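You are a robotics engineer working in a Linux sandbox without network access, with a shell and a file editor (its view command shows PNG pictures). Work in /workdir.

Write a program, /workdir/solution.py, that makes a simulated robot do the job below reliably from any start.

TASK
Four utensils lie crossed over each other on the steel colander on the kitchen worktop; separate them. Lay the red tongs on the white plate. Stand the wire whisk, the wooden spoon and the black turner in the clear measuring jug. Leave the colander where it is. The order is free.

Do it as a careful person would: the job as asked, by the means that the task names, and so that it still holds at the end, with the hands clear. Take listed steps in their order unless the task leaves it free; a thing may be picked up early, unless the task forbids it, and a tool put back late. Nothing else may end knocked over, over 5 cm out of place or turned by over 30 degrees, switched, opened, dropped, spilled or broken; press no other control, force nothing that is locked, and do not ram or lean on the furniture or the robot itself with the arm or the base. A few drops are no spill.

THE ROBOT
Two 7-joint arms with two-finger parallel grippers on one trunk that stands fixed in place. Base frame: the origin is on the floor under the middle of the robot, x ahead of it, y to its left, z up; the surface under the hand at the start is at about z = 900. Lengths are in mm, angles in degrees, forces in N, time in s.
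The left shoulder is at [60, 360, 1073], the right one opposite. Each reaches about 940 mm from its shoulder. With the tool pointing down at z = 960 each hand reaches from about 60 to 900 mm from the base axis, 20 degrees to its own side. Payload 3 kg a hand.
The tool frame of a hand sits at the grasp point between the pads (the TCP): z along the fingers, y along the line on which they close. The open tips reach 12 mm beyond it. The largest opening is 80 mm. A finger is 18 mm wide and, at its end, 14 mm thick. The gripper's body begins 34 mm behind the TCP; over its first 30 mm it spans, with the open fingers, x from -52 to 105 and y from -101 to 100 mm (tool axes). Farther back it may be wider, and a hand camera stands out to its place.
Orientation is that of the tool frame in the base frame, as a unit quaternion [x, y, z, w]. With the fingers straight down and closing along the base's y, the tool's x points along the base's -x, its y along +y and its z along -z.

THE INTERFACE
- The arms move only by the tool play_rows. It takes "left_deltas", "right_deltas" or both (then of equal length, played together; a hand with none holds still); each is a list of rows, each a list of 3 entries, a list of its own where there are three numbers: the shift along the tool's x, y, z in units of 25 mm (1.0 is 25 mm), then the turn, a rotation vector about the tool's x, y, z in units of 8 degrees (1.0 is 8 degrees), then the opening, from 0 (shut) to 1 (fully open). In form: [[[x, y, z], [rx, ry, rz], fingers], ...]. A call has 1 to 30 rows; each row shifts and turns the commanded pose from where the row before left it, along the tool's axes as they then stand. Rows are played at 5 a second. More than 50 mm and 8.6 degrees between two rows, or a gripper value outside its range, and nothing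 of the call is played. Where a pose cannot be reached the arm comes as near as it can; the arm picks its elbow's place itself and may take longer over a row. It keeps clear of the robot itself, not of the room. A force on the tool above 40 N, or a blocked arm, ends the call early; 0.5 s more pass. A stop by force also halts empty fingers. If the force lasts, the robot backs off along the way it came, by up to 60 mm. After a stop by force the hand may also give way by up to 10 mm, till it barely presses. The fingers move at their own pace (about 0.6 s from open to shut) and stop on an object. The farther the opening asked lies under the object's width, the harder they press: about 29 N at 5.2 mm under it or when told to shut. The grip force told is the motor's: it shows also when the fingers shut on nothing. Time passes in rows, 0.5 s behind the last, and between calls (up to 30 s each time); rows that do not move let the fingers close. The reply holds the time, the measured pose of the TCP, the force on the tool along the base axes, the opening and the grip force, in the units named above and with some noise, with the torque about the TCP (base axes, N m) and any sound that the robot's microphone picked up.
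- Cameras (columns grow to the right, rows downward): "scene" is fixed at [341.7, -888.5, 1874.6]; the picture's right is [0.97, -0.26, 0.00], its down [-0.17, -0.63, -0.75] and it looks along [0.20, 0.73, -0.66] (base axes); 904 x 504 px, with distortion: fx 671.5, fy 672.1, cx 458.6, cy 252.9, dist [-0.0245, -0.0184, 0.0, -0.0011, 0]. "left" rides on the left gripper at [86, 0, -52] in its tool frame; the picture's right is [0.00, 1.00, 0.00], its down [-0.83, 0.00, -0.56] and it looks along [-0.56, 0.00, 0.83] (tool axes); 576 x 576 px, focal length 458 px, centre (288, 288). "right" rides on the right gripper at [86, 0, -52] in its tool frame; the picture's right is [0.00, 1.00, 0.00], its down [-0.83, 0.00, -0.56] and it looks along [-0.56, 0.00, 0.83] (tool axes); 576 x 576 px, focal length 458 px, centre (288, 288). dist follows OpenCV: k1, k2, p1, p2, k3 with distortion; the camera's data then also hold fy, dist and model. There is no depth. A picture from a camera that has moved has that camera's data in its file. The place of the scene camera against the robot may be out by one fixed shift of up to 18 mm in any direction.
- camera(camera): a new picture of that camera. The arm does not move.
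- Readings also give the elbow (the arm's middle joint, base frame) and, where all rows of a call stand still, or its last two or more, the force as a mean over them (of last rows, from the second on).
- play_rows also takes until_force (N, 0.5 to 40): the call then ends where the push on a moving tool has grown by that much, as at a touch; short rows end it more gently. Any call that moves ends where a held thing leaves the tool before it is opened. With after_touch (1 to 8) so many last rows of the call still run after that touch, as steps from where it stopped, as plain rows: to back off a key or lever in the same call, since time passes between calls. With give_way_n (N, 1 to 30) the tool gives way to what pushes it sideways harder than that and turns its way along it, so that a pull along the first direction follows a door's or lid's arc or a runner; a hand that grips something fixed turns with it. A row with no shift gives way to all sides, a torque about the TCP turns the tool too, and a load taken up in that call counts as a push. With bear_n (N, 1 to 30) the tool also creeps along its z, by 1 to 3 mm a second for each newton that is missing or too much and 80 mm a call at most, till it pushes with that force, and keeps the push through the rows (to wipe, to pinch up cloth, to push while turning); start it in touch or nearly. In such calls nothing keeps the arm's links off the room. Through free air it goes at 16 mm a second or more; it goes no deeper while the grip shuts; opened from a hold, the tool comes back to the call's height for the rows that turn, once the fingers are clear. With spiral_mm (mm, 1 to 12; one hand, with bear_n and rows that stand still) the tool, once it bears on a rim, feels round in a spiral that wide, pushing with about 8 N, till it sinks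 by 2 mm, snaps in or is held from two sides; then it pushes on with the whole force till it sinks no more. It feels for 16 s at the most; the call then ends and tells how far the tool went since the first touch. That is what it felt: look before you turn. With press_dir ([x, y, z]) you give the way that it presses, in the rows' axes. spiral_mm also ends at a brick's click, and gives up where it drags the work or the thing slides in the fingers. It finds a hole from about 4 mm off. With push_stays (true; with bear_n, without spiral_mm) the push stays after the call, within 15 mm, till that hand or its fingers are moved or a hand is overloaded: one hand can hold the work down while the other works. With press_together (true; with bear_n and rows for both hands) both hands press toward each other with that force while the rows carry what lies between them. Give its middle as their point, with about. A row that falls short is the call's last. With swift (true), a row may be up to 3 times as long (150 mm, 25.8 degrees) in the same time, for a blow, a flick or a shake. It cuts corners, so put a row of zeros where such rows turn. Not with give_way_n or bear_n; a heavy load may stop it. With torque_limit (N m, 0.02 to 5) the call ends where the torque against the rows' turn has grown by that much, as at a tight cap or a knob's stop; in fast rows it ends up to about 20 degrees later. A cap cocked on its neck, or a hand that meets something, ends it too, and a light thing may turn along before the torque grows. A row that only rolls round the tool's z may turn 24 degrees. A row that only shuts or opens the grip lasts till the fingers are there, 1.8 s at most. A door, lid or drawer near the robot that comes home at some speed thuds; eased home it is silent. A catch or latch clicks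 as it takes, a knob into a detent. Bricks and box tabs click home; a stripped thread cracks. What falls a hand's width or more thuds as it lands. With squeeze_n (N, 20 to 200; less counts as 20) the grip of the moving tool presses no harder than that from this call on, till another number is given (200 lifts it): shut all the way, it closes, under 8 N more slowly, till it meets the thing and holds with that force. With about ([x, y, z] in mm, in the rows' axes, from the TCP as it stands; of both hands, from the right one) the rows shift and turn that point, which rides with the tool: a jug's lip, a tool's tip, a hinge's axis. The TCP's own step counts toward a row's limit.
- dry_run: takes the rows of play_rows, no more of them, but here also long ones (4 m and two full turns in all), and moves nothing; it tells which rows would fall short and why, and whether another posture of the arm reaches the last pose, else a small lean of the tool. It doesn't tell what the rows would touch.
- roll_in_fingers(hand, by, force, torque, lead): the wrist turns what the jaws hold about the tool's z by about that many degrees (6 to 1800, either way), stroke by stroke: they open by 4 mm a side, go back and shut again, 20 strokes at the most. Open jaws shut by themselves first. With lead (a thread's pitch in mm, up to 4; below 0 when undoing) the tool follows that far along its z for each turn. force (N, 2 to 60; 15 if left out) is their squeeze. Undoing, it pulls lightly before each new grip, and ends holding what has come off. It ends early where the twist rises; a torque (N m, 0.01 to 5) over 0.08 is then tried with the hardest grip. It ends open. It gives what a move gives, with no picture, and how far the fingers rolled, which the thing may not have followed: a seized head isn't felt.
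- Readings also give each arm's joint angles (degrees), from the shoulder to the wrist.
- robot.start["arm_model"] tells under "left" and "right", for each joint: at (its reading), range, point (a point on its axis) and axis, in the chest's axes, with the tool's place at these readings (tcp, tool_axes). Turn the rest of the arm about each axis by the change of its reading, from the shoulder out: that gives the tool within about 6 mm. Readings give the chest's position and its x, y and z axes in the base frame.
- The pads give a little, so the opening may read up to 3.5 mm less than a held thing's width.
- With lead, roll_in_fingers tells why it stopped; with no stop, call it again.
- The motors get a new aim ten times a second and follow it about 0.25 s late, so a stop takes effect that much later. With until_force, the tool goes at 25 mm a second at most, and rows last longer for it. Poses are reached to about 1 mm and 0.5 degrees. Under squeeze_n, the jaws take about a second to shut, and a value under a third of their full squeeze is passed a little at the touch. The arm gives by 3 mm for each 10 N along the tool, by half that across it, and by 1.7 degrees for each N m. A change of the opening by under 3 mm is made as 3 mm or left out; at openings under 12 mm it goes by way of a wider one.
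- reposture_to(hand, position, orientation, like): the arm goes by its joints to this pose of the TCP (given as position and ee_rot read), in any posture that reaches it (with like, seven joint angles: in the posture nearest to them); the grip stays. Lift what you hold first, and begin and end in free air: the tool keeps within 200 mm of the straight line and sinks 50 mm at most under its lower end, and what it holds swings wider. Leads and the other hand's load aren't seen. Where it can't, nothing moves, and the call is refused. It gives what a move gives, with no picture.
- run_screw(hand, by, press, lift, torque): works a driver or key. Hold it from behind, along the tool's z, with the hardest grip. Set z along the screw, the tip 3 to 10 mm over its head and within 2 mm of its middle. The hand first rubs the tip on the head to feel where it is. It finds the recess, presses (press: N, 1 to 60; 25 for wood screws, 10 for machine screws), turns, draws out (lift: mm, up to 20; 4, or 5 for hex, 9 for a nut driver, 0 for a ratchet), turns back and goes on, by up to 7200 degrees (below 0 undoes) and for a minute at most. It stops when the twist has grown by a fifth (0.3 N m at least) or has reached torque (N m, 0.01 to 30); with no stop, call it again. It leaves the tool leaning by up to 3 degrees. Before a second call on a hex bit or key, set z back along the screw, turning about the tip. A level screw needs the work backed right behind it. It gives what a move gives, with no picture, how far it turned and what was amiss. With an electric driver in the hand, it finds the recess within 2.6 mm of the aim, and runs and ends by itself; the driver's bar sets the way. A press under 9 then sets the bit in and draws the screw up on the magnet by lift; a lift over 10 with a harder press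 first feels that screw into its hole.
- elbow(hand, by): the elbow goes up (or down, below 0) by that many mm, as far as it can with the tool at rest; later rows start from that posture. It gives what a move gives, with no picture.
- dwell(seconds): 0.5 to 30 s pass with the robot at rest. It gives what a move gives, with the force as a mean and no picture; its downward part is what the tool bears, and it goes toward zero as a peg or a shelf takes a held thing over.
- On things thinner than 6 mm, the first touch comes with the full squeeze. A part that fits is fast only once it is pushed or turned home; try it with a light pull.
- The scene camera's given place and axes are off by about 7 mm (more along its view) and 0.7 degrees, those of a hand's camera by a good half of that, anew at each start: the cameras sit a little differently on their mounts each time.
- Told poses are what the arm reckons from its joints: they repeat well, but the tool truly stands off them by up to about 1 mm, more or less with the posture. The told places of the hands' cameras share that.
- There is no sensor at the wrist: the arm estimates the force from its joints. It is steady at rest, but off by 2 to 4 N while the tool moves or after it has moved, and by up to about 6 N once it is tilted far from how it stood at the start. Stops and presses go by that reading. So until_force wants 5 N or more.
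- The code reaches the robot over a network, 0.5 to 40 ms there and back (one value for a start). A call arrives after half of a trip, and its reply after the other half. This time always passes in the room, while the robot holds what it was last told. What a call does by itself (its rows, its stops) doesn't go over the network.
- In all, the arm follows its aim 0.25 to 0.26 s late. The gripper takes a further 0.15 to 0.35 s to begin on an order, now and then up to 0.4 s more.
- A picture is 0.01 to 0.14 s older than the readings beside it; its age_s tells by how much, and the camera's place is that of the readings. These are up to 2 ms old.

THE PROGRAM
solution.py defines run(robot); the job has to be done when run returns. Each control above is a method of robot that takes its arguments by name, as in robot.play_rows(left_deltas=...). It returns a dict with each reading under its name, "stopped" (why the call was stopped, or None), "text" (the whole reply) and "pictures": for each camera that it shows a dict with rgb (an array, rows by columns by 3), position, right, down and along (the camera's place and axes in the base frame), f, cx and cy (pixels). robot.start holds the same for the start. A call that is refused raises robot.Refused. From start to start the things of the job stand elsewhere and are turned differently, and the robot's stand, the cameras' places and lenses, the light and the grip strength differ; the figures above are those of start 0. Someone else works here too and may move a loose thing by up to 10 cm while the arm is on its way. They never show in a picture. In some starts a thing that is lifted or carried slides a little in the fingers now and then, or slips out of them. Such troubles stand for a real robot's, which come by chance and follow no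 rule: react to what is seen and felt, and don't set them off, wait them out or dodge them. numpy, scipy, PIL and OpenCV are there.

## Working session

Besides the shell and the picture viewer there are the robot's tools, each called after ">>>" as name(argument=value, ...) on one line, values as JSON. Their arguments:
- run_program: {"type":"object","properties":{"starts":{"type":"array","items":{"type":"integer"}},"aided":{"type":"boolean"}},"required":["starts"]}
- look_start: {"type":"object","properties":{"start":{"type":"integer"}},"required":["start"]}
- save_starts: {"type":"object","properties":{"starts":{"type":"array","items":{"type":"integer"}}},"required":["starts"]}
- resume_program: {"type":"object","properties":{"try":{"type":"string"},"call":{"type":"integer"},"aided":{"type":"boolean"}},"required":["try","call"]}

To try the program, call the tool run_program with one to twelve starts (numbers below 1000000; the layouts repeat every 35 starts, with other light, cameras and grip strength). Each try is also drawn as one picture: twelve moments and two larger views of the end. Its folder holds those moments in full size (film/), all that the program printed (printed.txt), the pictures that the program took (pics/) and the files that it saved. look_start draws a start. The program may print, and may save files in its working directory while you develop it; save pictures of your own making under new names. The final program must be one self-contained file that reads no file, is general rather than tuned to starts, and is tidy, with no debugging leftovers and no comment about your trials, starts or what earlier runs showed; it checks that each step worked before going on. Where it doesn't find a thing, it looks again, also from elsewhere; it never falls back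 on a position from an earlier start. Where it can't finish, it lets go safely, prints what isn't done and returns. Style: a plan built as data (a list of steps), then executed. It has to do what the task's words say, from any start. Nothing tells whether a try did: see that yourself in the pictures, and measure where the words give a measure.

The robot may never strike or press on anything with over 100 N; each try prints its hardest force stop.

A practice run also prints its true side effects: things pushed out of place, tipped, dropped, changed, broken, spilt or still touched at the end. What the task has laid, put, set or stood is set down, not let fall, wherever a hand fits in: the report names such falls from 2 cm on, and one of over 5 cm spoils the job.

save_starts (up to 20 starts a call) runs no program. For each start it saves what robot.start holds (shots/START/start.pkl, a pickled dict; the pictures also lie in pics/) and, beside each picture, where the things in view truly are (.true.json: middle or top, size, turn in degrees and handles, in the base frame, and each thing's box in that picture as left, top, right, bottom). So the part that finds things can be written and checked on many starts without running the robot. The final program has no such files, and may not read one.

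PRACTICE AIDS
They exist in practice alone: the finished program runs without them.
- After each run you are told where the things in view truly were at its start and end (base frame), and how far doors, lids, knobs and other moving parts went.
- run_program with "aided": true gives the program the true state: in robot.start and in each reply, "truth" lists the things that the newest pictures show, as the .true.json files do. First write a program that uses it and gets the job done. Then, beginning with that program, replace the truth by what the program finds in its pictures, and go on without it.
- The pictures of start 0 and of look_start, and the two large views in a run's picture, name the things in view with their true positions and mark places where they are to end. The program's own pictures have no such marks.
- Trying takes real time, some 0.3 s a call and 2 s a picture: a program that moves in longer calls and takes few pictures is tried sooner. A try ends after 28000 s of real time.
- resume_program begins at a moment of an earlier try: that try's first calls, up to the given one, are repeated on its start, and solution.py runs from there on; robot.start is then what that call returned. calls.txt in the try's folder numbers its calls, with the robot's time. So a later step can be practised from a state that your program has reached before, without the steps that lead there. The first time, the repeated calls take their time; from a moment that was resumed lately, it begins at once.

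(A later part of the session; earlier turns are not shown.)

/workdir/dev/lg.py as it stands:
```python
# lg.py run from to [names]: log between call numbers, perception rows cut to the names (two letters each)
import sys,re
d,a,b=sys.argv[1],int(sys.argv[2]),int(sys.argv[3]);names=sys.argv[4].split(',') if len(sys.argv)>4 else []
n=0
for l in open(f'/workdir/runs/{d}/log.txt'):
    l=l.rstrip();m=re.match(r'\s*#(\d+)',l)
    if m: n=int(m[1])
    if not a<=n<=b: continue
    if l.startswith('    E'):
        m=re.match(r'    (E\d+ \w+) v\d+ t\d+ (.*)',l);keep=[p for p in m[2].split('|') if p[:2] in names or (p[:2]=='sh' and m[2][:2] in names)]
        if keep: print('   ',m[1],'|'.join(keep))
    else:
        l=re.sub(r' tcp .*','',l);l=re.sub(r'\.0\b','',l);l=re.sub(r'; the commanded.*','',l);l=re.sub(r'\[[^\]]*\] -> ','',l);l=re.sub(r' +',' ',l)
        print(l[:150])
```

>>> run_program(starts=[1,7,11,12,14,15,16,17], aided=true)

```text
start 1: the program crashed; ended at 383 s after 171 calls; force stops 0; side effects: none; picture: runs/012_start1/film.png
truly, at the start (base frame, mm): tongs middle [785.0, -85.0, 1048.0], turned -90.0 degrees; dinner plate middle [730.0, 145.0, 912.0], turned -90.0 degrees; whisk middle [899.0, -87.0, 1044.0], turned -79.0 degrees; measuring jug middle [777.0, -280.0, 972.0], turned -178.0 degrees; wooden spoon middle [810.0, -140.0, 1032.0], turned 0.0 degrees; turner middle [811.0, -51.0, 1032.0], turned 0.0 degrees; colander middle [810.0, -90.0, 962.0], turned 0.0 degrees
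truly, at the end (base frame, mm): tongs middle [743.0, 154.0, 936.0], turned -30.0 degrees; dinner plate middle [730.0, 145.0, 912.0], turned -90.0 degrees; whisk middle [764.0, -166.0, 1013.0], turned -102.0 degrees; measuring jug middle [766.0, -294.0, 972.0], turned -166.0 degrees; wooden spoon middle [802.0, -149.0, 1032.0], turned -29.0 degrees; turner middle [832.0, -82.0, 1032.0], turned -24.0 degrees; colander middle [825.0, -111.0, 962.0], turned -24.0 degrees; microwave timer dial middle [844.0, -189.0, 1500.0], turned to 0.0 degrees (shut 0.0, open 300.0); microwave door middle [872.0, 36.0, 1542.0], turned to 0.0 degrees (shut 0.0, open 100.0); front left hob knob middle [573.0, -385.0, 815.0], turned to 0.0 degrees (shut 0.0, open 240.0)
truly, parts that move: microwave timer dial turns from 0 (shut) to 300 (open) degrees: 0 at the start, 0 to 0 on the way, 0 at the end; front left hob knob turns from 0 (shut) to 240 (open) degrees: 0 at the start, 0 to 0 on the way, 0 at the end; back left hob knob turns from 0 (shut) to 240 (open) degrees: 0 at the start, 0 to 0 on the way, 0 at the end; oven function knob turns from 0 (shut) to 120 (open) degrees: 0 at the start, 0 to 0 on the way, 0 at the end; microwave door turns from 0 (shut) to 100 (open) degrees: 0 at the start, 0 to 0 on the way, 0 at the end; top kitchen drawer slides from 0 (shut) to 410 (open) mm: 0 at the start, 0 to 0 on the way, 0 at the end; fridge door turns from 0 (shut) to 82 (open) degrees: 0 at the start, 0 to 0 on the way, 0 at the end; hood light switch turns from -7 (shut) to 7 (open) degrees: 7 at the start, 7 to 7 on the way, 7 at the end
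Trouble in take: the right arm was stopped: stopped in row 2 (right hand): the force on the tool changed by as much as was asked; the commanded pose now lies on the row's line, as far along as the tool got.
Trouble in inspect: the whisk is no longer where it was.
Traceback (most recent call last):
  File "solution.py", line 2106, in run
    try: plain_run(Spy(robot))
         ~~~~~~~~~^^^^^^^^^^^^
  File "solution.py", line 1994, in run
    execute(job, plan)
    ~~~~~~~^^^^^^^^^^^
  File "solution.py", line 1977, in execute
    getattr(job, step.action)(*filter(None, [step.name]))
    ~~~~~~~~~~~~~~~~~~~~~~~~~^^^^^^^^^^^^^^^^^^^^^^^^^^^^
  File "solution.py", line 2094, in outer
    try: return inner(self, *a, **k)
                ~~~~~^^^^^^^^^^^^^^^
  File "solution.py", line 1772, in survey
    self.look_around([name for name in LOOKING_ORDER if not self.failures[name] > 2])
    ~~~~~~~~~~~~~~~~^^^^^^^^^^^^^^^^^^^^^^^^^^^^^^^^^^^^^^^^^^^^^^^^^^^^^^^^^^^^^^^^^
  File "solution.py", line 1727, in look_around
    self.eyes.update(missing)
    ~~~~~~~~~~~~~~~~^^^^^^^^^
  File "solution.py", line 2067, in outer
    out = inner(self, *a, **k)
  File "solution.py", line 1499, in update
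    del self.layout.things[name]
        ~~~~~~~~~~~~~~~~~~^^^^^^
KeyError: 'whisk'

start 7: the program ran to its end; ended at 405 s after 204 calls; force stops 0; side effects: none; picture: runs/012_start7/film.png
truly, at the start (base frame, mm): tongs middle [733.0, -34.0, 1052.0], turned -90.0 degrees; dinner plate middle [680.0, 195.0, 912.0], turned -90.0 degrees; whisk middle [851.0, -35.0, 1044.0], turned -77.0 degrees; measuring jug middle [641.0, -214.0, 972.0], turned -86.0 degrees; wooden spoon middle [760.0, -89.0, 1032.0], turned 0.0 degrees; turner middle [761.0, -1.0, 1032.0], turned 0.0 degrees; colander middle [760.0, -40.0, 962.0], turned 0.0 degrees; microwave door middle [822.0, 86.0, 1542.0], turned to 0.0 degrees (shut 0.0, open 100.0)
truly, at the end (base frame, mm): tongs middle [692.0, 204.0, 939.0], turned -20.0 degrees; dinner plate middle [680.0, 195.0, 912.0], turned -90.0 degrees; whisk middle [630.0, -171.0, 1030.0], turned 114.0 degrees; measuring jug middle [641.0, -214.0, 972.0], turned -86.0 degrees; wooden spoon middle [680.0, -217.0, 1033.0], turned 5.0 degrees; turner middle [644.0, -255.0, 1038.0], turned -74.0 degrees; colander middle [760.0, -40.0, 962.0], turned 0.0 degrees; front left hob knob middle [523.0, -335.0, 815.0], turned to 0.0 degrees (shut 0.0, open 240.0)
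truly, parts that move: microwave door turns from 0 (shut) to 100 (open) degrees: 0 at the start, 0 to 0 on the way, 0 at the end; front left hob knob turns from 0 (shut) to 240 (open) degrees: 0 at the start, 0 to 0 on the way, 0 at the end; back left hob knob turns from 0 (shut) to 240 (open) degrees: 0 at the start, 0 to 0 on the way, 0 at the end; oven function knob turns from 0 (shut) to 120 (open) degrees: 0 at the start, 0 to 0 on the way, 0 at the end; top kitchen drawer slides from 0 (shut) to 410 (open) mm: 0 at the start, 0 to 0 on the way, 0 at the end; middle kitchen drawer slides from 0 (shut) to 410 (open) mm: 0 at the start, 0 to 0 on the way, 0 at the end; microwave timer dial turns from 0 (shut) to 300 (open) degrees: 0 at the start, 0 to 0 on the way, 0 at the end; hood light switch turns from -7 (shut) to 7 (open) degrees: 7 at the start, 7 to 7 on the way, 7 at the end
All four utensils are in place.

start 11: the program ran to its end; ended at 422 s after 204 calls; force stops 0; side effects: none; picture: runs/012_start11/film.png
truly, at the start (base frame, mm): tongs middle [683.0, -34.0, 1052.0], turned -90.0 degrees; dinner plate middle [655.0, 220.0, 912.0], turned -94.0 degrees; whisk middle [847.0, -15.0, 1050.0], turned -64.0 degrees; measuring jug middle [585.0, -212.0, 972.0], turned -163.0 degrees; wooden spoon middle [710.0, -88.0, 1032.0], turned 0.0 degrees; turner middle [711.0, 0.0, 1032.0], turned 0.0 degrees; colander middle [710.0, -40.0, 962.0], turned 0.0 degrees; microwave timer dial middle [744.0, -138.0, 1500.0], turned to 0.0 degrees (shut 0.0, open 300.0); microwave power dial middle [744.0, -138.0, 1590.0], turned to 180.0 degrees (shut 0.0, open 180.0); microwave door middle [772.0, 86.0, 1542.0], turned to 0.0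 degrees (shut 0.0, open 100.0)
truly, at the end (base frame, mm): tongs middle [670.0, 225.0, 936.0], turned -40.0 degrees; dinner plate middle [655.0, 220.0, 912.0], turned -94.0 degrees; whisk middle [618.0, -225.0, 1033.0], turned -50.0 degrees; measuring jug middle [585.0, -212.0, 972.0], turned -163.0 degrees; wooden spoon middle [598.0, -253.0, 1036.0], turned -54.0 degrees; turner middle [543.0, -210.0, 1044.0], turned -152.0 degrees; colander middle [710.0, -40.0, 962.0], turned 0.0 degrees; microwave power dial middle [744.0, -138.0, 1590.0], turned to 180.0 degrees (shut 0.0, open 180.0); microwave timer dial middle [744.0, -138.0, 1500.0], turned to 0.0 degrees (shut 0.0, open 300.0); microwave door middle [772.0, 86.0, 1542.0], turned to 0.0 degrees (shut 0.0, open 100.0); back left hob knob middle [473.0, -390.0, 815.0], turned to 0.0 degrees (shut 0.0, open 240.0); front left hob knob middle [473.0, -335.0, 815.0], turned to 0.0 degrees (shut 0.0, open 240.0)
truly, parts that move: microwave timer dial turns from 0 (shut) to 300 (open) degrees: 0 at the start, 0 to 0 on the way, 0 at the end; microwave power dial turns from 0 (shut) to 180 (open) degrees: 180 at the start, 180 to 180 on the way, 180 at the end; microwave door turns from 0 (shut) to 100 (open) degrees: 0 at the start, 0 to 0 on the way, 0 at the end; front left hob knob turns from 0 (shut) to 240 (open) degrees: 0 at the start, 0 to 0 on the way, 0 at the end; top kitchen drawer slides from 0 (shut) to 410 (open) mm: 0 at the start, 0 to 0 on the way, 0 at the end; middle kitchen drawer slides from 0 (shut) to 410 (open) mm: 0 at the start, 0 to 0 on the way, 0 at the end; hood fan slider slides from 0 (shut) to 60 (open) mm: 0 at the start, 0 to 0 on the way, 0 at the end; oven temperature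 knob turns from 0 (shut) to 250 (open) degrees: 0 at the start, 0 to 0 on the way, 0 at the end
All four utensils are in place.

start 12: the program ran to its end; ended at 1371 s after 595 calls; force stops 0; side effects: none; picture: runs/012_start12/film.png
truly, at the start (base frame, mm): tongs middle [862.0, -23.0, 1048.0], turned 93.0 degrees; dinner plate middle [580.0, 245.0, 912.0], turned -90.0 degrees; whisk middle [748.0, -27.0, 1043.0], turned 102.0 degrees; measuring jug middle [576.0, -60.0, 972.0], turned -104.0 degrees; wooden spoon middle [834.0, 30.0, 1032.0], turned -178.0 degrees; turner middle [837.0, -59.0, 1032.0], turned -178.0 degrees; colander middle [836.0, -19.0, 962.0], turned -178.0 degrees; microwave door middle [722.0, 136.0, 1542.0], turned to 0.0 degrees (shut 0.0, open 100.0)
truly, at the end (base frame, mm): tongs middle [706.0, -380.0, 915.0], turned 177.0 degrees; dinner plate middle [580.0, 245.0, 912.0], turned -90.0 degrees; whisk middle [584.0, -81.0, 1037.0], turned -48.0 degrees; measuring jug middle [578.0, -66.0, 972.0], turned -104.0 degrees; wooden spoon middle [548.0, -24.0, 1033.0], turned 168.0 degrees; turner middle [611.0, -97.0, 1036.0], turned -57.0 degrees; colander middle [836.0, -18.0, 962.0], turned -177.0 degrees; microwave door middle [722.0, 136.0, 1542.0], turned to 0.0 degrees (shut 0.0, open 100.0); microwave timer dial middle [694.0, -88.0, 1500.0], turned to 0.0 degrees (shut 0.0, open 300.0)
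truly, parts that move: microwave door turns from 0 (shut) to 100 (open) degrees: 0 at the start, 0 to 0 on the way, 0 at the end; top kitchen drawer slides from 0 (shut) to 410 (open) mm: 0 at the start, 0 to 0 on the way, 0 at the end; back left hob knob turns from 0 (shut) to 240 (open) degrees: 0 at the start, 0 to 0 on the way, 0 at the end; oven function knob turns from 0 (shut) to 120 (open) degrees: 0 at the start, 0 to 0 on the way, 0 at the end; front left hob knob turns from 0 (shut) to 240 (open) degrees: 0 at the start, 0 to 0 on the way, 0 at the end; oven temperature knob turns from 0 (shut) to 250 (open) degrees: 0 at the start, 0 to 0 on the way, 0 at the end; back right hob knob turns from 0 (shut) to 240 (open) degrees: 0 at the start, 0 to 0 on the way, 0 at the end; front right hob knob turns from 0 (shut) to 240 (open) degrees: 0 at the start, 0 to 0 on the way, 0 at the end
Trouble in put: no way for the right arm.
Trouble in put: no way for the right arm.
Planning anew: the tongs was laid down for a new grasp.
Trouble in take: the fingers shut on nothing at the whisk.
Planning anew: no hand can take the spoon now.
Planning anew: the whisk was laid down for a new grasp.
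Planning anew: the whisk does not lie as it seemed to.
Trouble in take: the left arm was stopped: stopped in row 1 (left hand): the arm was blocked (forearm on something outside); the commanded pose is now the measured one.
Trouble in put: no way for the right arm.
Trouble in put: no way for the right arm.
Planning anew: the tongs was laid down for a new grasp.
Trouble in put: no way for the right arm.
Planning anew: the spoon was laid down for a new grasp.
Trouble in take: the right arm was stopped: stopped in row 3 (right hand): the force on the tool changed by as much as was asked; the commanded pose now lies on the row's line, as far along as the tool got.
Trouble in put: no way for the right arm.
Trouble in put: no way for the right arm.
Not done: tongs to the plate

start 14: the program ran to its end; ended at 619 s after 291 calls; force stops 0; side effects: none; picture: runs/012_start14/film.png
truly, at the start (base frame, mm): tongs middle [685.0, -85.0, 1048.0], turned -90.0 degrees; dinner plate middle [630.0, 145.0, 912.0], turned -90.0 degrees; whisk middle [799.0, -87.0, 1044.0], turned -79.0 degrees; measuring jug middle [569.0, -271.0, 972.0], turned -168.0 degrees; wooden spoon middle [710.0, -140.0, 1032.0], turned 0.0 degrees; turner middle [711.0, -51.0, 1032.0], turned 0.0 degrees; colander middle [710.0, -90.0, 962.0], turned 0.0 degrees; microwave timer dial middle [744.0, -189.0, 1500.0], turned to 0.0 degrees (shut 0.0, open 300.0); microwave power dial middle [744.0, -189.0, 1590.0], turned to 180.0 degrees (shut 0.0, open 180.0); microwave door middle [772.0, 36.0, 1542.0], turned to 0.0 degrees (shut 0.0, open 100.0)
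truly, at the end (base frame, mm): tongs middle [641.0, 127.0, 936.0], turned -130.0 degrees; dinner plate middle [630.0, 145.0, 912.0], turned -90.0 degrees; whisk middle [574.0, -294.0, 1028.0], turned -89.0 degrees; measuring jug middle [569.0, -267.0, 972.0], turned -166.0 degrees; wooden spoon middle [610.0, -298.0, 1035.0], turned -83.0 degrees; turner middle [583.0, -208.0, 1043.0], turned 66.0 degrees; colander middle [710.0, -90.0, 962.0], turned 0.0 degrees; microwave timer dial middle [744.0, -189.0, 1500.0], turned to 0.0 degrees (shut 0.0, open 300.0); microwave door middle [772.0, 36.0, 1542.0], turned to 0.0 degrees (shut 0.0, open 100.0); microwave power dial middle [744.0, -189.0, 1590.0], turned to 180.0 degrees (shut 0.0, open 180.0)
truly, parts that move: microwave timer dial turns from 0 (shut) to 300 (open) degrees: 0 at the start, 0 to 0 on the way, 0 at the end; microwave power dial turns from 0 (shut) to 180 (open) degrees: 180 at the start, 180 to 180 on the way, 180 at the end; microwave door turns from 0 (shut) to 100 (open) degrees: 0 at the start, 0 to 0 on the way, 0 at the end; front left hob knob turns from 0 (shut) to 240 (open) degrees: 0 at the start, 0 to 0 on the way, 0 at the end; back left hob knob turns from 0 (shut) to 240 (open) degrees: 0 at the start, 0 to 0 on the way, 0 at the end; oven function knob turns from 0 (shut) to 120 (open) degrees: 0 at the start, 0 to 0 on the way, 0 at the end; top kitchen drawer slides from 0 (shut) to 410 (open) mm: 0 at the start, 0 to 0 on the way, 0 at the end; middle kitchen drawer slides from 0 (shut) to 410 (open) mm: 0 at the start, 0 to 0 on the way, 0 at the end
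Trouble in put: the whisk could not be lined up.
Trouble in inspect: the spoon is no longer where it was.
All four utensils are in place.

start 15: the program ran to its end; ended at 384 s after 200 calls; force stops 0; side effects: none; picture: runs/012_start15/film.png
truly, at the start (base frame, mm): tongs middle [783.0, -84.0, 1052.0], turned -90.0 degrees; dinner plate middle [730.0, 145.0, 912.0], turned -90.0 degrees; whisk middle [900.0, -85.0, 1043.0], turned -80.0 degrees; measuring jug middle [746.0, -270.0, 972.0], turned -7.0 degrees; wooden spoon middle [810.0, -139.0, 1032.0], turned 0.0 degrees; turner middle [811.0, -50.0, 1032.0], turned 0.0 degrees; colander middle [810.0, -90.0, 962.0], turned 0.0 degrees; microwave timer dial middle [844.0, -188.0, 1500.0], turned to 0.0 degrees (shut 0.0, open 300.0)
truly, at the end (base frame, mm): tongs middle [705.0, 119.0, 933.0], turned -160.0 degrees; dinner plate middle [730.0, 145.0, 912.0], turned -90.0 degrees; whisk middle [736.0, -297.0, 1029.0], turned -60.0 degrees; measuring jug middle [746.0, -269.0, 972.0], turned -7.0 degrees; wooden spoon middle [709.0, -306.0, 1036.0], turned -84.0 degrees; turner middle [778.0, -300.0, 1044.0], turned -57.0 degrees; colander middle [810.0, -90.0, 962.0], turned 0.0 degrees; hood light switch middle [875.0, -380.0, 1395.0], turned to 7.0 degrees (shut -7.0, open 7.0); microwave timer dial middle [844.0, -188.0, 1500.0], turned to 0.0 degrees (shut 0.0, open 300.0); microwave power dial middle [844.0, -188.0, 1590.0], turned to 180.0 degrees (shut 0.0, open 180.0); front left hob knob middle [573.0, -385.0, 815.0], turned to 0.0 degrees (shut 0.0, open 240.0); back left hob knob middle [573.0, -440.0, 815.0], turned to 0.0 degrees (shut 0.0, open 240.0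)
truly, parts that move: microwave timer dial turns from 0 (shut) to 300 (open) degrees: 0 at the start, 0 to 0 on the way, 0 at the end; microwave power dial turns from 0 (shut) to 180 (open) degrees: 180 at the start, 180 to 180 on the way, 180 at the end; front left hob knob turns from 0 (shut) to 240 (open) degrees: 0 at the start, 0 to 0 on the way, 0 at the end; back left hob knob turns from 0 (shut) to 240 (open) degrees: 0 at the start, 0 to 0 on the way, 0 at the end; oven function knob turns from 0 (shut) to 120 (open) degrees: 0 at the start, 0 to 0 on the way, 0 at the end; microwave door turns from 0 (shut) to 100 (open) degrees: 0 at the start, 0 to 0 on the way, 0 at the end; top kitchen drawer slides from 0 (shut) to 410 (open) mm: 0 at the start, 0 to 0 on the way, 0 at the end; middle kitchen drawer slides from 0 (shut) to 410 (open) mm: 0 at the start, 0 to 0 on the way, 0 at the end
All four utensils are in place.

start 16: the program ran to its end; ended at 375 s after 194 calls; force stops 0; side effects: none; picture: runs/012_start16/film.png
truly, at the start (base frame, mm): tongs middle [783.0, -84.0, 1051.0], turned -90.0 degrees; dinner plate middle [730.0, 145.0, 912.0], turned -90.0 degrees; whisk middle [902.0, -83.0, 1043.0], turned -78.0 degrees; measuring jug middle [724.0, -270.0, 972.0], turned 167.0 degrees; wooden spoon middle [810.0, -139.0, 1032.0], turned 0.0 degrees; turner middle [811.0, -50.0, 1032.0], turned 0.0 degrees; colander middle [810.0, -90.0, 962.0], turned 0.0 degrees; microwave door middle [872.0, 36.0, 1542.0], turned to 0.0 degrees (shut 0.0, open 100.0)
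truly, at the end (base frame, mm): tongs middle [737.0, 122.0, 939.0], turned -130.0 degrees; dinner plate middle [730.0, 145.0, 912.0], turned -90.0 degrees; whisk middle [758.0, -310.0, 1039.0], turned -45.0 degrees; measuring jug middle [724.0, -270.0, 972.0], turned 167.0 degrees; wooden spoon middle [784.0, -282.0, 1027.0], turned -23.0 degrees; turner middle [709.0, -227.0, 1040.0], turned 104.0 degrees; colander middle [810.0, -90.0, 962.0], turned 0.0 degrees; hood light switch middle [875.0, -380.0, 1395.0], turned to 7.0 degrees (shut -7.0, open 7.0); front left hob knob middle [573.0, -385.0, 815.0], turned to 0.0 degrees (shut 0.0, open 240.0); back left hob knob middle [573.0, -440.0, 815.0], turned to 0.0 degrees (shut 0.0, open 240.0); oven function knob middle [572.0, -508.0, 818.0], turned to 0.0 degrees (shut 0.0, open 120.0); microwave timer dial middle [844.0, -188.0, 1500.0], turned to 0.0 degrees (shut 0.0, open 300.0); microwave door middle [872.0, 36.0, 1542.0], turned to 0.0 degrees (shut 0.0, open 100.0); hood fan slider middle [875.0, -630.0, 1390.0], slid to 0.0 (shut 0.0, open 60.0)
truly, parts that move: microwave door turns from 0 (shut) to 100 (open) degrees: 0 at the start, 0 to 0 on the way, 0 at the end; front left hob knob turns from 0 (shut) to 240 (open) degrees: 0 at the start, 0 to 0 on the way, 0 at the end; back left hob knob turns from 0 (shut) to 240 (open) degrees: 0 at the start, 0 to 0 on the way, 0 at the end; oven function knob turns from 0 (shut) to 120 (open) degrees: 0 at the start, 0 to 0 on the way, 0 at the end; fridge door turns from 0 (shut) to 82 (open) degrees: 0 at the start, 0 to 0 on the way, 0 at the end; top kitchen drawer slides from 0 (shut) to 410 (open) mm: 0 at the start, 0 to 0 on the way, 0 at the end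; middle kitchen drawer slides from 0 (shut) to 410 (open) mm: 0 at the start, 0 to 0 on the way, 0 at the end; hood light switch turns from -7 (shut) to 7 (open) degrees: 7 at the start, 7 to 7 on the way, 7 at the end
All four utensils are in place.

start 17: the program crashed; ended at 316 s after 142 calls; force stops 0; side effects: whisk on the floor; picture: runs/012_start17/film.png
truly, at the start (base frame, mm): tongs middle [735.0, -85.0, 1048.0], turned -90.0 degrees; dinner plate middle [686.0, 171.0, 912.0], turned -90.0 degrees; whisk middle [849.0, -87.0, 1044.0], turned -79.0 degrees; measuring jug middle [624.0, -265.0, 972.0], turned -90.0 degrees; wooden spoon middle [760.0, -140.0, 1032.0], turned 0.0 degrees; turner middle [761.0, -51.0, 1032.0], turned 0.0 degrees; colander middle [760.0, -90.0, 962.0], turned 0.0 degrees; microwave timer dial middle [794.0, -189.0, 1500.0], turned to 0.0 degrees (shut 0.0, open 300.0)
truly, at the end (base frame, mm): tongs middle [681.0, 151.0, 939.0], turned -150.0 degrees; dinner plate middle [686.0, 171.0, 912.0], turned -90.0 degrees; measuring jug middle [624.0, -265.0, 972.0], turned -90.0 degrees; wooden spoon middle [760.0, -140.0, 1032.0], turned 0.0 degrees; turner middle [761.0, -51.0, 1032.0], turned 0.0 degrees; colander middle [760.0, -90.0, 962.0], turned 0.0 degrees; microwave timer dial middle [794.0, -189.0, 1500.0], turned to 0.0 degrees (shut 0.0, open 300.0); microwave door middle [822.0, 36.0, 1542.0], turned to 0.0 degrees (shut 0.0, open 100.0); front left hob knob middle [523.0, -385.0, 815.0], turned to 0.0 degrees (shut 0.0, open 240.0)
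truly, parts that move: microwave timer dial turns from 0 (shut) to 300 (open) degrees: 0 at the start, 0 to 0 on the way, 0 at the end; front left hob knob turns from 0 (shut) to 240 (open) degrees: 0 at the start, 0 to 0 on the way, 0 at the end; back left hob knob turns from 0 (shut) to 240 (open) degrees: 0 at the start, 0 to 0 on the way, 0 at the end; oven function knob turns from 0 (shut) to 120 (open) degrees: 0 at the start, 0 to 0 on the way, 0 at the end; microwave door turns from 0 (shut) to 100 (open) degrees: 0 at the start, 0 to 0 on the way, 0 at the end; fridge door turns from 0 (shut) to 82 (open) degrees: 0 at the start, 0 to 0 on the way, 0 at the end; top kitchen drawer slides from 0 (shut) to 410 (open) mm: 0 at the start, 0 to 0 on the way, 0 at the end; middle kitchen drawer slides from 0 (shut) to 410 (open) mm: 0 at the start, 0 to 0 on the way, 0 at the end
Trouble in inspect: the whisk is no longer where it was.
Traceback (most recent call last):
  File "solution.py", line 2106, in run
    try: plain_run(Spy(robot))
         ~~~~~~~~~^^^^^^^^^^^^
  File "solution.py", line 1994, in run
    execute(job, plan)
    ~~~~~~~^^^^^^^^^^^
  File "solution.py", line 1977, in execute
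    getattr(job, step.action)(*filter(None, [step.name]))
    ~~~~~~~~~~~~~~~~~~~~~~~~~^^^^^^^^^^^^^^^^^^^^^^^^^^^^
  File "solution.py", line 2094, in outer
    try: return inner(self, *a, **k)
                ~~~~~^^^^^^^^^^^^^^^
  File "solution.py", line 1772, in survey
    self.look_around([name for name in LOOKING_ORDER if not self.failures[name] > 2])
    ~~~~~~~~~~~~~~~~^^^^^^^^^^^^^^^^^^^^^^^^^^^^^^^^^^^^^^^^^^^^^^^^^^^^^^^^^^^^^^^^^
  File "solution.py", line 1727, in look_around
    self.eyes.update(missing)
    ~~~~~~~~~~~~~~~~^^^^^^^^^
  File "solution.py", line 2067, in outer
    out = inner(self, *a, **k)
  File "solution.py", line 1499, in update
    del self.layout.things[name]
        ~~~~~~~~~~~~~~~~~~^^^^^^
KeyError: 'whisk'
```

```bash
cd /workdir; python3 dev/lg.py 012_start17 55 135 wh,ju | cut -c1-140; echo; python3 dev/lg.py 012_start1 55 160 wh | cut -c1-130
```

```text
#58 t112 choose_route whisk
 route r250p-30r30:3 jug 1.9 cpu 17
#58 t112 approach whisk
    E12 fol ju e2,0 q35/1.1|wh e1,20 q55/1.2
#69 t145 take whisk
 #73 t154 inhand whisk [-147. -2. 120. -83. 5. 70.] w 50.4
    E13 fin wh e4,13 q60/1.1|shift [22. -4. 31. -3. -0. -5.]
    E14 fol ju e2,1 q33/1.2
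 #78 t163 inhand whisk [-142. -3. 125. -81. 4. 72.] w 50.4
    E15 fin wh e2,18 q48/1.1|shift [ 5. -1.  5. -1. -2. -2.]
    E16 fol ju e2,1 q37/1.2
 width 50.4 of 58
#81 t163 put whisk
#81 t163 choose_place whisk
 route r250p-30r30:3 jug 1.6 cpu 10
 #85 t190 inhand whisk [-130. -4. 141. -75. 4. 81.] w 49.6
 #86 t191 inhand whisk [-114. -2. 154. -67. 4. 88.] w 49
    E17 fin wh e53,26 q27/1.5|shift [55. 48. 44. -8. -7. -6.]
    E18 fol ju e2,0 q34/1.8
#93 t200 choose_place whisk
 route r250p-30r30:3 jug 1.5 cpu 10
 #99 t220 inhand whisk [-111. -2. 156. -64. 5. 90.] w 49
    E19 fin wh e50,29 q45/1.3|shift [ 12.  -7.   9. -11.   1.  -7.]
    E20 fol ju e2,1 q27/2.0
#103 t225 choose_place whisk
 route r250p-30r30:3 jug 1.3 cpu 10
    E21 fin wh e49,27 q40/1.4|shift [11. -7.  6. -1.  1. -2.]
    E22 fol ju e1,1 q30/2.0
 #110 t244 inhand whisk [-108. -2. 159. -63. 5. 92.] w 49
 #111 t247 inhand whisk [-117. -2. 153. -68. 5. 88.] w 48.9
    E23 fin wh e41,25 q43/1.3|shift [-18.  -5.  -8.   3.   2.   2.]
    E24 fol ju e1,-0 q29/1.9
 #115 t252 inhand whisk [-137. -0. 136. -80. 6. 79.] w 48.6
 #116 t256 inhand whisk [-175. 6. 82. -101. 9. 49.] w 48
 #117 t257 play_rows moved whisk [113, -537, 23] z [-20, 67] yaw -152
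 #118 t260 play_rows moved whisk [115, -540, 21] z [-29, 71] yaw -151
    E25 fol ju e1,-3 q46/1.5|wh! e996,1347 q-4/1.1>10/1.8
#121 t260 inspect whisk
    E26 fol ju e2,1 q45/2.1|wh! e996,1347 q-8/1.5>18/1.5
 TROUBLE the whisk is no longer where it was
#125 t266 survey
    E27 upd ju e2,-1 q46/2.1
    E28 upd ju e2,-0 q46/4.9|wh! NONE q-8/3.8>8/4.4>29/4.1>7/6.1>20/2.1>6/4.8>14/5.8>20/4.2
    E29 adj ju e1,1 q|wh! NONE q
real 1709 cpu 240

#58 t108 choose_route whisk
 route r190p0r40:0.8 jug 2 cpu 11
#58 t108 approach whisk
    E12 fol wh e2,16 q56/1.7
#65 t128 take whisk
 #67 STOPPED stopped in row 2 (right hand): the force on the tool changed by as much as was asked
 #67 t135 play_rows moved whisk [898, -83, 1044] z [975, 1112] yaw -78
 #67 t135 play_rows moved spoon [809, -139, 1032] z [1021, 1043] yaw 0
 TROUBLE the right arm was stopped: stopped in row 2 (right hand): the force on the tool changed by as much as was asked
 width 67.6 of 44
 #69 t138 play_rows moved spoon [806, -139, 1032] z [1021, 1043] yaw 0
#69 t138 survey
    E14 upd wh e2,17 m5 q59/3.5>25/3.5
    E15 adj wh e2,18 q
#82 t150 choose_route whisk
 route r230p0r30:4.2 jug 1.8 cpu 11
#82 t150 approach whisk
    E16 fol wh e5,19 m5 q57/1.7
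#91 t187 take whisk
 #95 t198 inhand whisk [-161. -6. 56. -84. 3. 32.] w 54.3
 #96 t200 inhand whisk [-153. -8. 76. -80. 2. 42.] w 54.3
    E17 fin wh e22,19 q35/1.4|shift [13. -7. 75.  5. -2.  9.]
    E19 fin wh e25,22 q34/1.4|shift [-0.  1.  0. -0. -1. -1.]
 width 54.3 of 56
#103 t206 put whisk
#103 t206 choose_place whisk
 #104 t222 inhand whisk [-151. -8. 80. -79. 2. 45.] w 54.3
 route r230p0r30:4.2 jug 1.7 cpu 9
 #107 t230 inhand whisk [-147. -10. 86. -77. 1. 47.] w 54.1
    E21 fin wh e17,17 q26/1.3|shift [ 24. -20.  25.   2.  17. -32.]
#116 t241 choose_place whisk
 route r230p0r30:4.2 jug 1.5 cpu 9
    E23 fin wh e18,21 q31/1.3|shift [ 7. 15.  7.  2. -4. -8.]
    E25 fin wh e78,35 q34/1.4|shift [ 33.  41.  46. -12. -16. -15.]
#131 t275 choose_place whisk
 route r230p0r30:4.2 jug 1.5 cpu 9
    E27 fin wh e73,30 q34/1.1|shift [-2. -4.  1. -2.  4. -0.]
 #140 t301 inhand whisk [-147. -6. 87. -76. 3. 48.] w 54
    E29 fin wh e71,31 q29/1.1|shift [-2.  2. -1. -0. -0.  1.]
 #144 t307 inhand whisk [-152. -5. 79. -78. 4. 44.] w 54
 #145 t311 inhand whisk [-171. 1. 6. -89. 7. 6.] w 53.8
 #145 t311 play_rows moved jug [766, -294, 972] z [900, 1045] yaw -166
 #145 t311 play_rows moved spoon [791, -161, 1033] z [1018, 1048] yaw -23
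 #145 t311 play_rows moved turner [829, -82, 1039] z [1021, 1057] yaw -24
 #145 t311 play_rows moved colander [820, -113, 967] z [891, 1043] yaw -23
 #146 t312 play_rows moved whisk [764, -166, 1013] z [888, 1137] yaw -102
 #146 t312 play_rows moved spoon [802, -149, 1032] z [1023, 1041] yaw -29
 #146 t312 play_rows moved turner [832, -82, 1032] z [1019, 1044] yaw -24
 #146 t312 play_rows moved colander [825, -111, 962] z [900, 1025] yaw -24
    E31 fol wh! e185,137 q10/1.1>21/1.6
#150 t314 inspect whisk
    E32 fol wh! e185,137 q13/0.8>10/2.2
 TROUBLE the whisk is no longer where it was
#155 t327 survey
    E34 upd wh! NONE q13/2.5>12/5.2>24/4.4>12/5.2>15/2.2>9/4.0>44/2.4>21/4.4
    E35 adj wh! NONE q
real 2304 cpu 396
```

```bash
cd /workdir; export OMP_NUM_THREADS=1 OPENBLAS_NUM_THREADS=1; python3 dev/ev.py 420 012_start17:19:whisk 012_start1:27:whisk
```

```text
(no output)
```

View /workdir/v/ov.png

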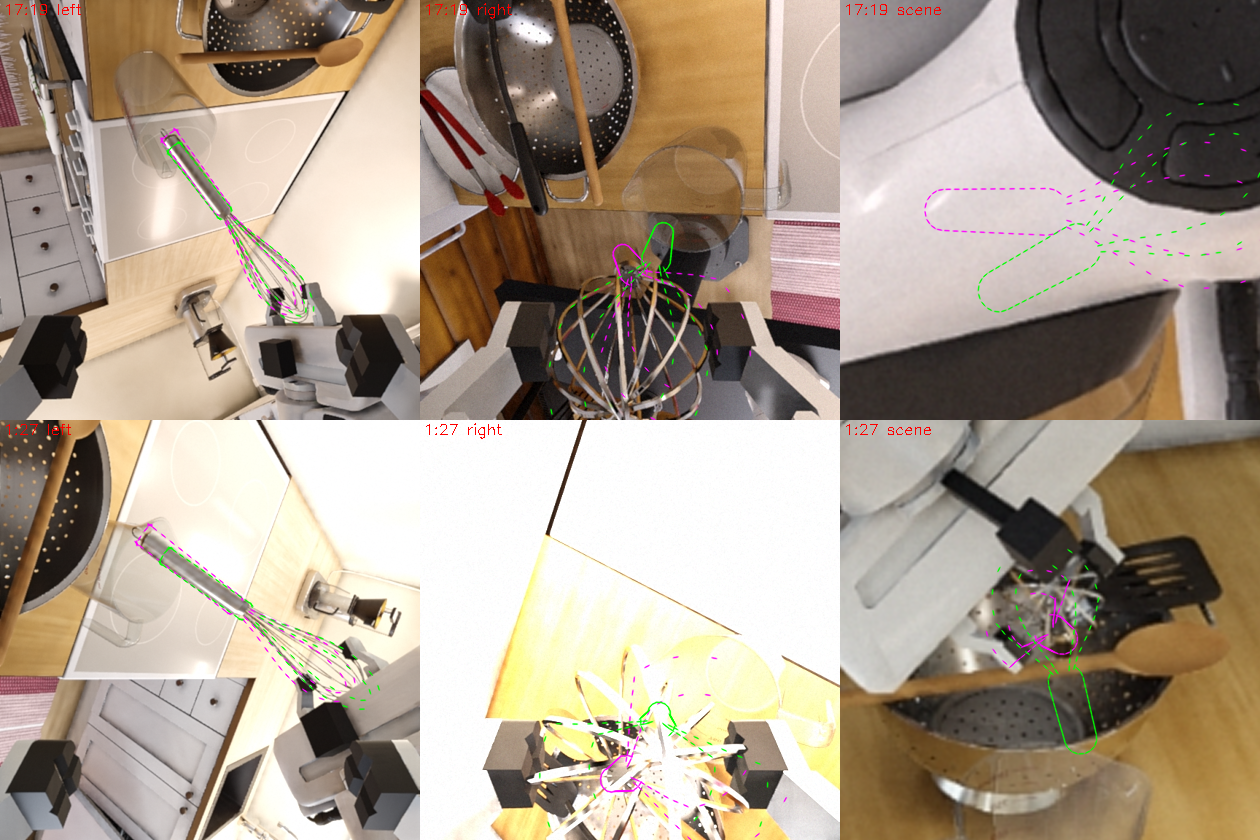

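```bash
cd /workdir; python3 dev/lg.py 012_start14 60 235 wh,sp | grep -v " fol " | cut -c1-130; python3 dev/lg.py 012_start14 185 235 sp | grep " fol\| upd"
```

```text
#62 t132 take whisk
 #66 t141 inhand whisk [-155. -6. 84. -81. 3. 50.] w 54
 #67 t144 inhand whisk [-123. -13. 127. -65. -0. 72.] w 54
    E13 fin wh e134,64 q26/1.3|shift [  4.  41.  24.  -4. -26.  20.]
    E15 fin wh e139,68 q22/1.4|shift [ 2.  5. -1.  1. -2. -1.]
 width 54 of 56
#74 t150 put whisk
#74 t150 choose_place whisk
 #75 t168 inhand whisk [-119. -14. 130. -63. -1. 74.] w 54
 route r230p-10r30:2.2 jug 1.7 cpu 12
    E17 fin wh e146,72 q22/1.9|shift [177.   2. 156. -49.  -6. -66.]
#84 t180 choose_place whisk
 route r230p-10r30:2.2 jug 1.6 cpu 11
 #88 t198 inhand whisk [-114. -14. 134. -61. -1. 76.] w 54
    E19 fin wh e23,37 q32/1.0|shift [-123.  -58.  -51.   45.   24.   34.]
#94 t205 choose_place whisk
 route r230p-10r30:2.2 jug 1.5 cpu 12
 #97 t222 inhand whisk [-111. -17. 138. -58. -3. 79.] w 52.4
    E21 fin wh e29,32 q28/1.2|shift [13.  6. -4. 13. 17. -4.]
#103 t229 choose_place whisk
 route r230p-10r30:2.2 jug 1.3 cpu 12
    E23 fin wh e176,64 q28/1.6|shift [ -85.   27. -125.  -15.   -6.   54.]
#110 t249 choose_place whisk
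 route r230p-10r30:2.2 jug 1.6 cpu 12
    E25 fin wh e5,14 q47/1.5|shift [ 88. -47. 141.  -5.  12. -59.]
#123 t280 choose_place whisk
 route r230p-10r30:2.2 jug 1.6 cpu 11
    E27 fin wh e2,5 q34/1.1|shift [ 0. -5.  1. -2.  8.  2.]
    E29 fin wh e35,6 q24/1.3|shift [28.  4. 22. -7.  1. -6.]
 TROUBLE the whisk could not be lined up
 #137 t314 inhand whisk [-105. -23. 142. -54. -6. 82.] w 51.8
#137 t314 choose_place whisk
 route r230p-10r30:2.2 jug 1.5 cpu 13
#141 t332 put whisk
    E31 fin wh e9,18 q37/1.2|shift [-14. -15. -12.  -9.  -1.  -6.]
#146 t338 choose_place whisk
 route r230p-10r30:2.2 jug 1.4 cpu 12
    E33 fin wh e14,24 q38/1.3|shift [ 5.  1.  1. -5.  1. -5.]
    E35 fin wh e13,24 q35/1.3|shift [ 1.  1. -1.  2. -1. -1.]
 #162 t372 play_rows moved jug [569, -268, 973] z [900, 1045] yaw -166
#166 t374 inspect whisk
#172 t382 survey
    E40 upd sp e1,4 q62/6.2>44/6.1|wh e8,22 q24/2.8>22/3.4>24/4.5>22/3.4>16/3.1>6/4.3>28/3.5>15/4.3
    E41 adj sp e2,3 q|wh e12,23 m11 q
#186 t399 choose_route spoon
 route r181p-10r10:0.7 jug 3.5 cpu 7
#186 t399 approach spoon
#199 t448 take spoon
 #203 t459 inhand spoon [-90. 1. 15. -30. 0. 5.] w 10
    E43 fin sp e1,2 q72/1.4|shift [ 1.  1. -3.  1.  1. -0.]
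 width 10 of 12
#207 t460 put spoon
    E45 fin sp e2,2 q63/1.2|shift [ 1.  1.  2.  1. -1.  2.]
    E47 fin sp e4,5 q65/1.1|shift [-0.  1. -2.  0. -0.  0.]
 #224 t500 play_rows moved whisk [568, -295, 1028] z [883, 1174] yaw -91
 #224 t500 play_rows moved spoon [607, -299, 1034] z [901, 1167] yaw -82
#228 t502 inspect spoon
#234 t514 choose_route turner
 route l181p10r0:0.1 jug 3.7 cpu 2
#234 t514 approach turner
    E42 fol sp e1,3 q70/1.9
    E49 fol sp e15,10 m112 q-19/1.1>55/1.4>58/1.2
    E50 fol sp e7,5 m16 q42/1.3
    E51 fol sp e225,383 m386 q16/0.6>20/1.4>23/1.0
```

```bash
cd /workdir; python3 dev/lg.py 012_start12 0 600 | grep -v "inhand\|^ width" | cut -c1-125 | head -120
```

```text
#0 t0 survey
#15 t22 choose_route tongs
 route r73p30r-20:1.9 plate 2.2 cpu 2
#15 t22 approach tongs
#27 t64 take tongs
 #30 t72 play_rows moved tongs [874, -22, 1054] z [1016, 1093] yaw 88
 #30 t72 play_rows moved spoon [839, 30, 1032] z [1021, 1043] yaw -178
 #30 t72 play_rows moved turner [840, -58, 1032] z [1019, 1045] yaw -178
#39 t79 put tongs
#39 t79 choose_place tongs
 route r73p30r-20:1.9 plate 1.8 cpu 1
 TROUBLE no way for the right arm
#42 t90 choose_place tongs
 route r73p30r-20:1.9 plate 1.8 cpu 1
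#43 t121 put tongs
 TROUBLE no way for the right arm
#43 t121 choose_place tongs
 route r73p30r-20:1.9 spare spot 2 cpu 2
#46 t155 put tongs
 #61 t176 play_rows moved tongs [671, -318, 915] z [900, 930] yaw 157
#65 t178 inspect tongs
 CHANGE the tongs was laid down for a new grasp
#71 t186 survey
#82 t198 choose_route whisk
 route l231p-20r-30:2.4 jug 2.2 cpu 13
#82 t198 approach whisk
#99 t251 take whisk
 #102 t260 play_rows moved whisk [724, -36, 1042] z [983, 1101] yaw 48
 #102 t260 play_rows moved spoon [904, -20, 1003] z [911, 1096] yaw 180
 #102 t260 play_rows moved turner [838, -64, 1033] z [1020, 1045] yaw -172
 TROUBLE the fingers shut on nothing at the whisk
#104 t265 survey
#114 t273 choose_route spoon
 CHANGE no hand can take the spoon now
 route l231p-20r-30:2.4 jug 2.2 cpu 8
#114 t273 choose_route whisk
 route r28p10r40:3.9 spare spot 2.4 cpu 9
#114 t273 approach whisk
#124 t315 take whisk
#132 t326 put whisk
 #148 t354 play_rows moved whisk [633, -573, 927] z [900, 953] yaw 160
#152 t356 inspect whisk
 CHANGE the whisk was laid down for a new grasp
#159 t368 choose_route turner
 route l201p-30r0:0.6 jug 4.8 cpu 8
#159 t368 approach turner
#168 t388 take turner
#176 t400 put turner
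 #190 t430 play_rows moved turner [599, -96, 1037] z [902, 1173] yaw -62
#194 t432 inspect turner
#199 t439 choose_route whisk
 route r202p0r0:0.8 jug 7.6 cpu 5
#199 t439 approach whisk
 #207 t464 reposture_to moved whisk [557, -530, 927] z [900, 953] yaw 160
 CHANGE the whisk does not lie as it seemed to
#213 t468 choose_route whisk
 route r202p0r0:0.8 jug 8.4 cpu 6
#213 t468 approach whisk
#223 t491 take whisk
#235 t509 put whisk
#235 t509 choose_place whisk
 route r202p0r0:0.8 jug 8.2 cpu 4
#249 t534 choose_place whisk
 #250 REFUSED it found no way there; nothing moved left [ 24. -67. -7. 133. -2. 71. -79.] [ 21. -50. -1. 132. 8. 66. -64.] [ 
 #251 REFUSED it found no way there; nothing moved left [ 24. -67. -7. 133. -2. 71. -79.] [ 21. -50. -1. 132. 8. 66. -64.] [ 
 route r202p0r0:0.8 jug 6.9 cpu 3
#260 t549 choose_place whisk
 route r202p0r0:0.8 jug 6.6 cpu 3
 #275 t578 play_rows moved whisk [575, -78, 1038] z [900, 1176] yaw -51
 #275 t578 play_rows moved turner [603, -94, 1037] z [902, 1172] yaw -60
#279 t580 inspect whisk
#284 t587 choose_route spoon
 route l182p-10r10:3.5 jug 3.5 cpu 2
#284 t587 approach spoon
#295 t607 take spoon
 #296 t614 play_rows moved whisk [587, -79, 1039] z [900, 1179] yaw -46
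 #296 t614 play_rows moved jug [580, -64, 974] z [898, 1050] yaw -104
 #296 t614 play_rows moved turner [614, -96, 1038] z [902, 1173] yaw -55
 #297 STOPPED stopped in row 1 (left hand): the arm was blocked (forearm on something outside)
 #297 t615 play_rows moved whisk [590, -78, 1040] z [901, 1180] yaw -44
 #297 t615 play_rows moved turner [617, -95, 1038] z [903, 1174] yaw -54
 TROUBLE the left arm was stopped: stopped in row 1 (left hand): the arm was blocked (forearm on something outside)
 #299 t617 play_rows moved whisk [584, -80, 1037] z [898, 1176] yaw -48
 #299 t617 play_rows moved turner [611, -96, 1036] z [900, 1172] yaw -57
#299 t617 survey
#317 t641 choose_route tongs
 route r115p0r0:0 plate 1.3 cpu 3
#317 t641 approach tongs
#331 t689 take tongs
 #334 t698 play_rows moved tongs [678, -304, 915] z [900, 930] yaw 150
#339 t702 put tongs
 TROUBLE no way for the right arm
#339 t702 choose_place tongs
 route r115p0r0:0 plate 1.3 cpu 1
#340 t733 put tongs
 TROUBLE no way for the right arm
#340 t733 choose_place tongs
 route r115p0r0:0 spare spot 0.9 cpu 1
#344 t770 put tongs
 #356 t787 play_rows moved tongs [716, -380, 915] z [900, 930] yaw 176
#360 t789 inspect tongs
 CHANGE the tongs was laid down for a new grasp
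#365 t797 survey
#381 t818 choose_route spoon
 route r152p-10r10:4.6 spare spot 1.7 cpu 3
#381 t818 approach spoon
#399 t895 take spoon
#407 t908 put spoon
 TROUBLE no way for the right arm
#407 t908 choose_place spoon
 route r152p-10r10:4.6 spare spot 1.6 cpu 2
#407 t908 put spoon
 #424 t959 play_rows moved spoon [728, -517, 908] z [900, 916] yaw 160
#428 t961 inspect spoon
 CHANGE the spoon was laid down for a new grasp
#434 t969 survey
#451 t996 choose_route spoon
 route r201p0r0:4.8 jug 3.6 cpu 2
#451 t996 approach spoon
#464 t1041 take spoon
```

```bash
cd /workdir; export OMP_NUM_THREADS=1 OPENBLAS_NUM_THREADS=1; python3 dev/ev.py 420 012_start14:13:whisk 012_start14:23:whisk
```

```text
(no output)
```

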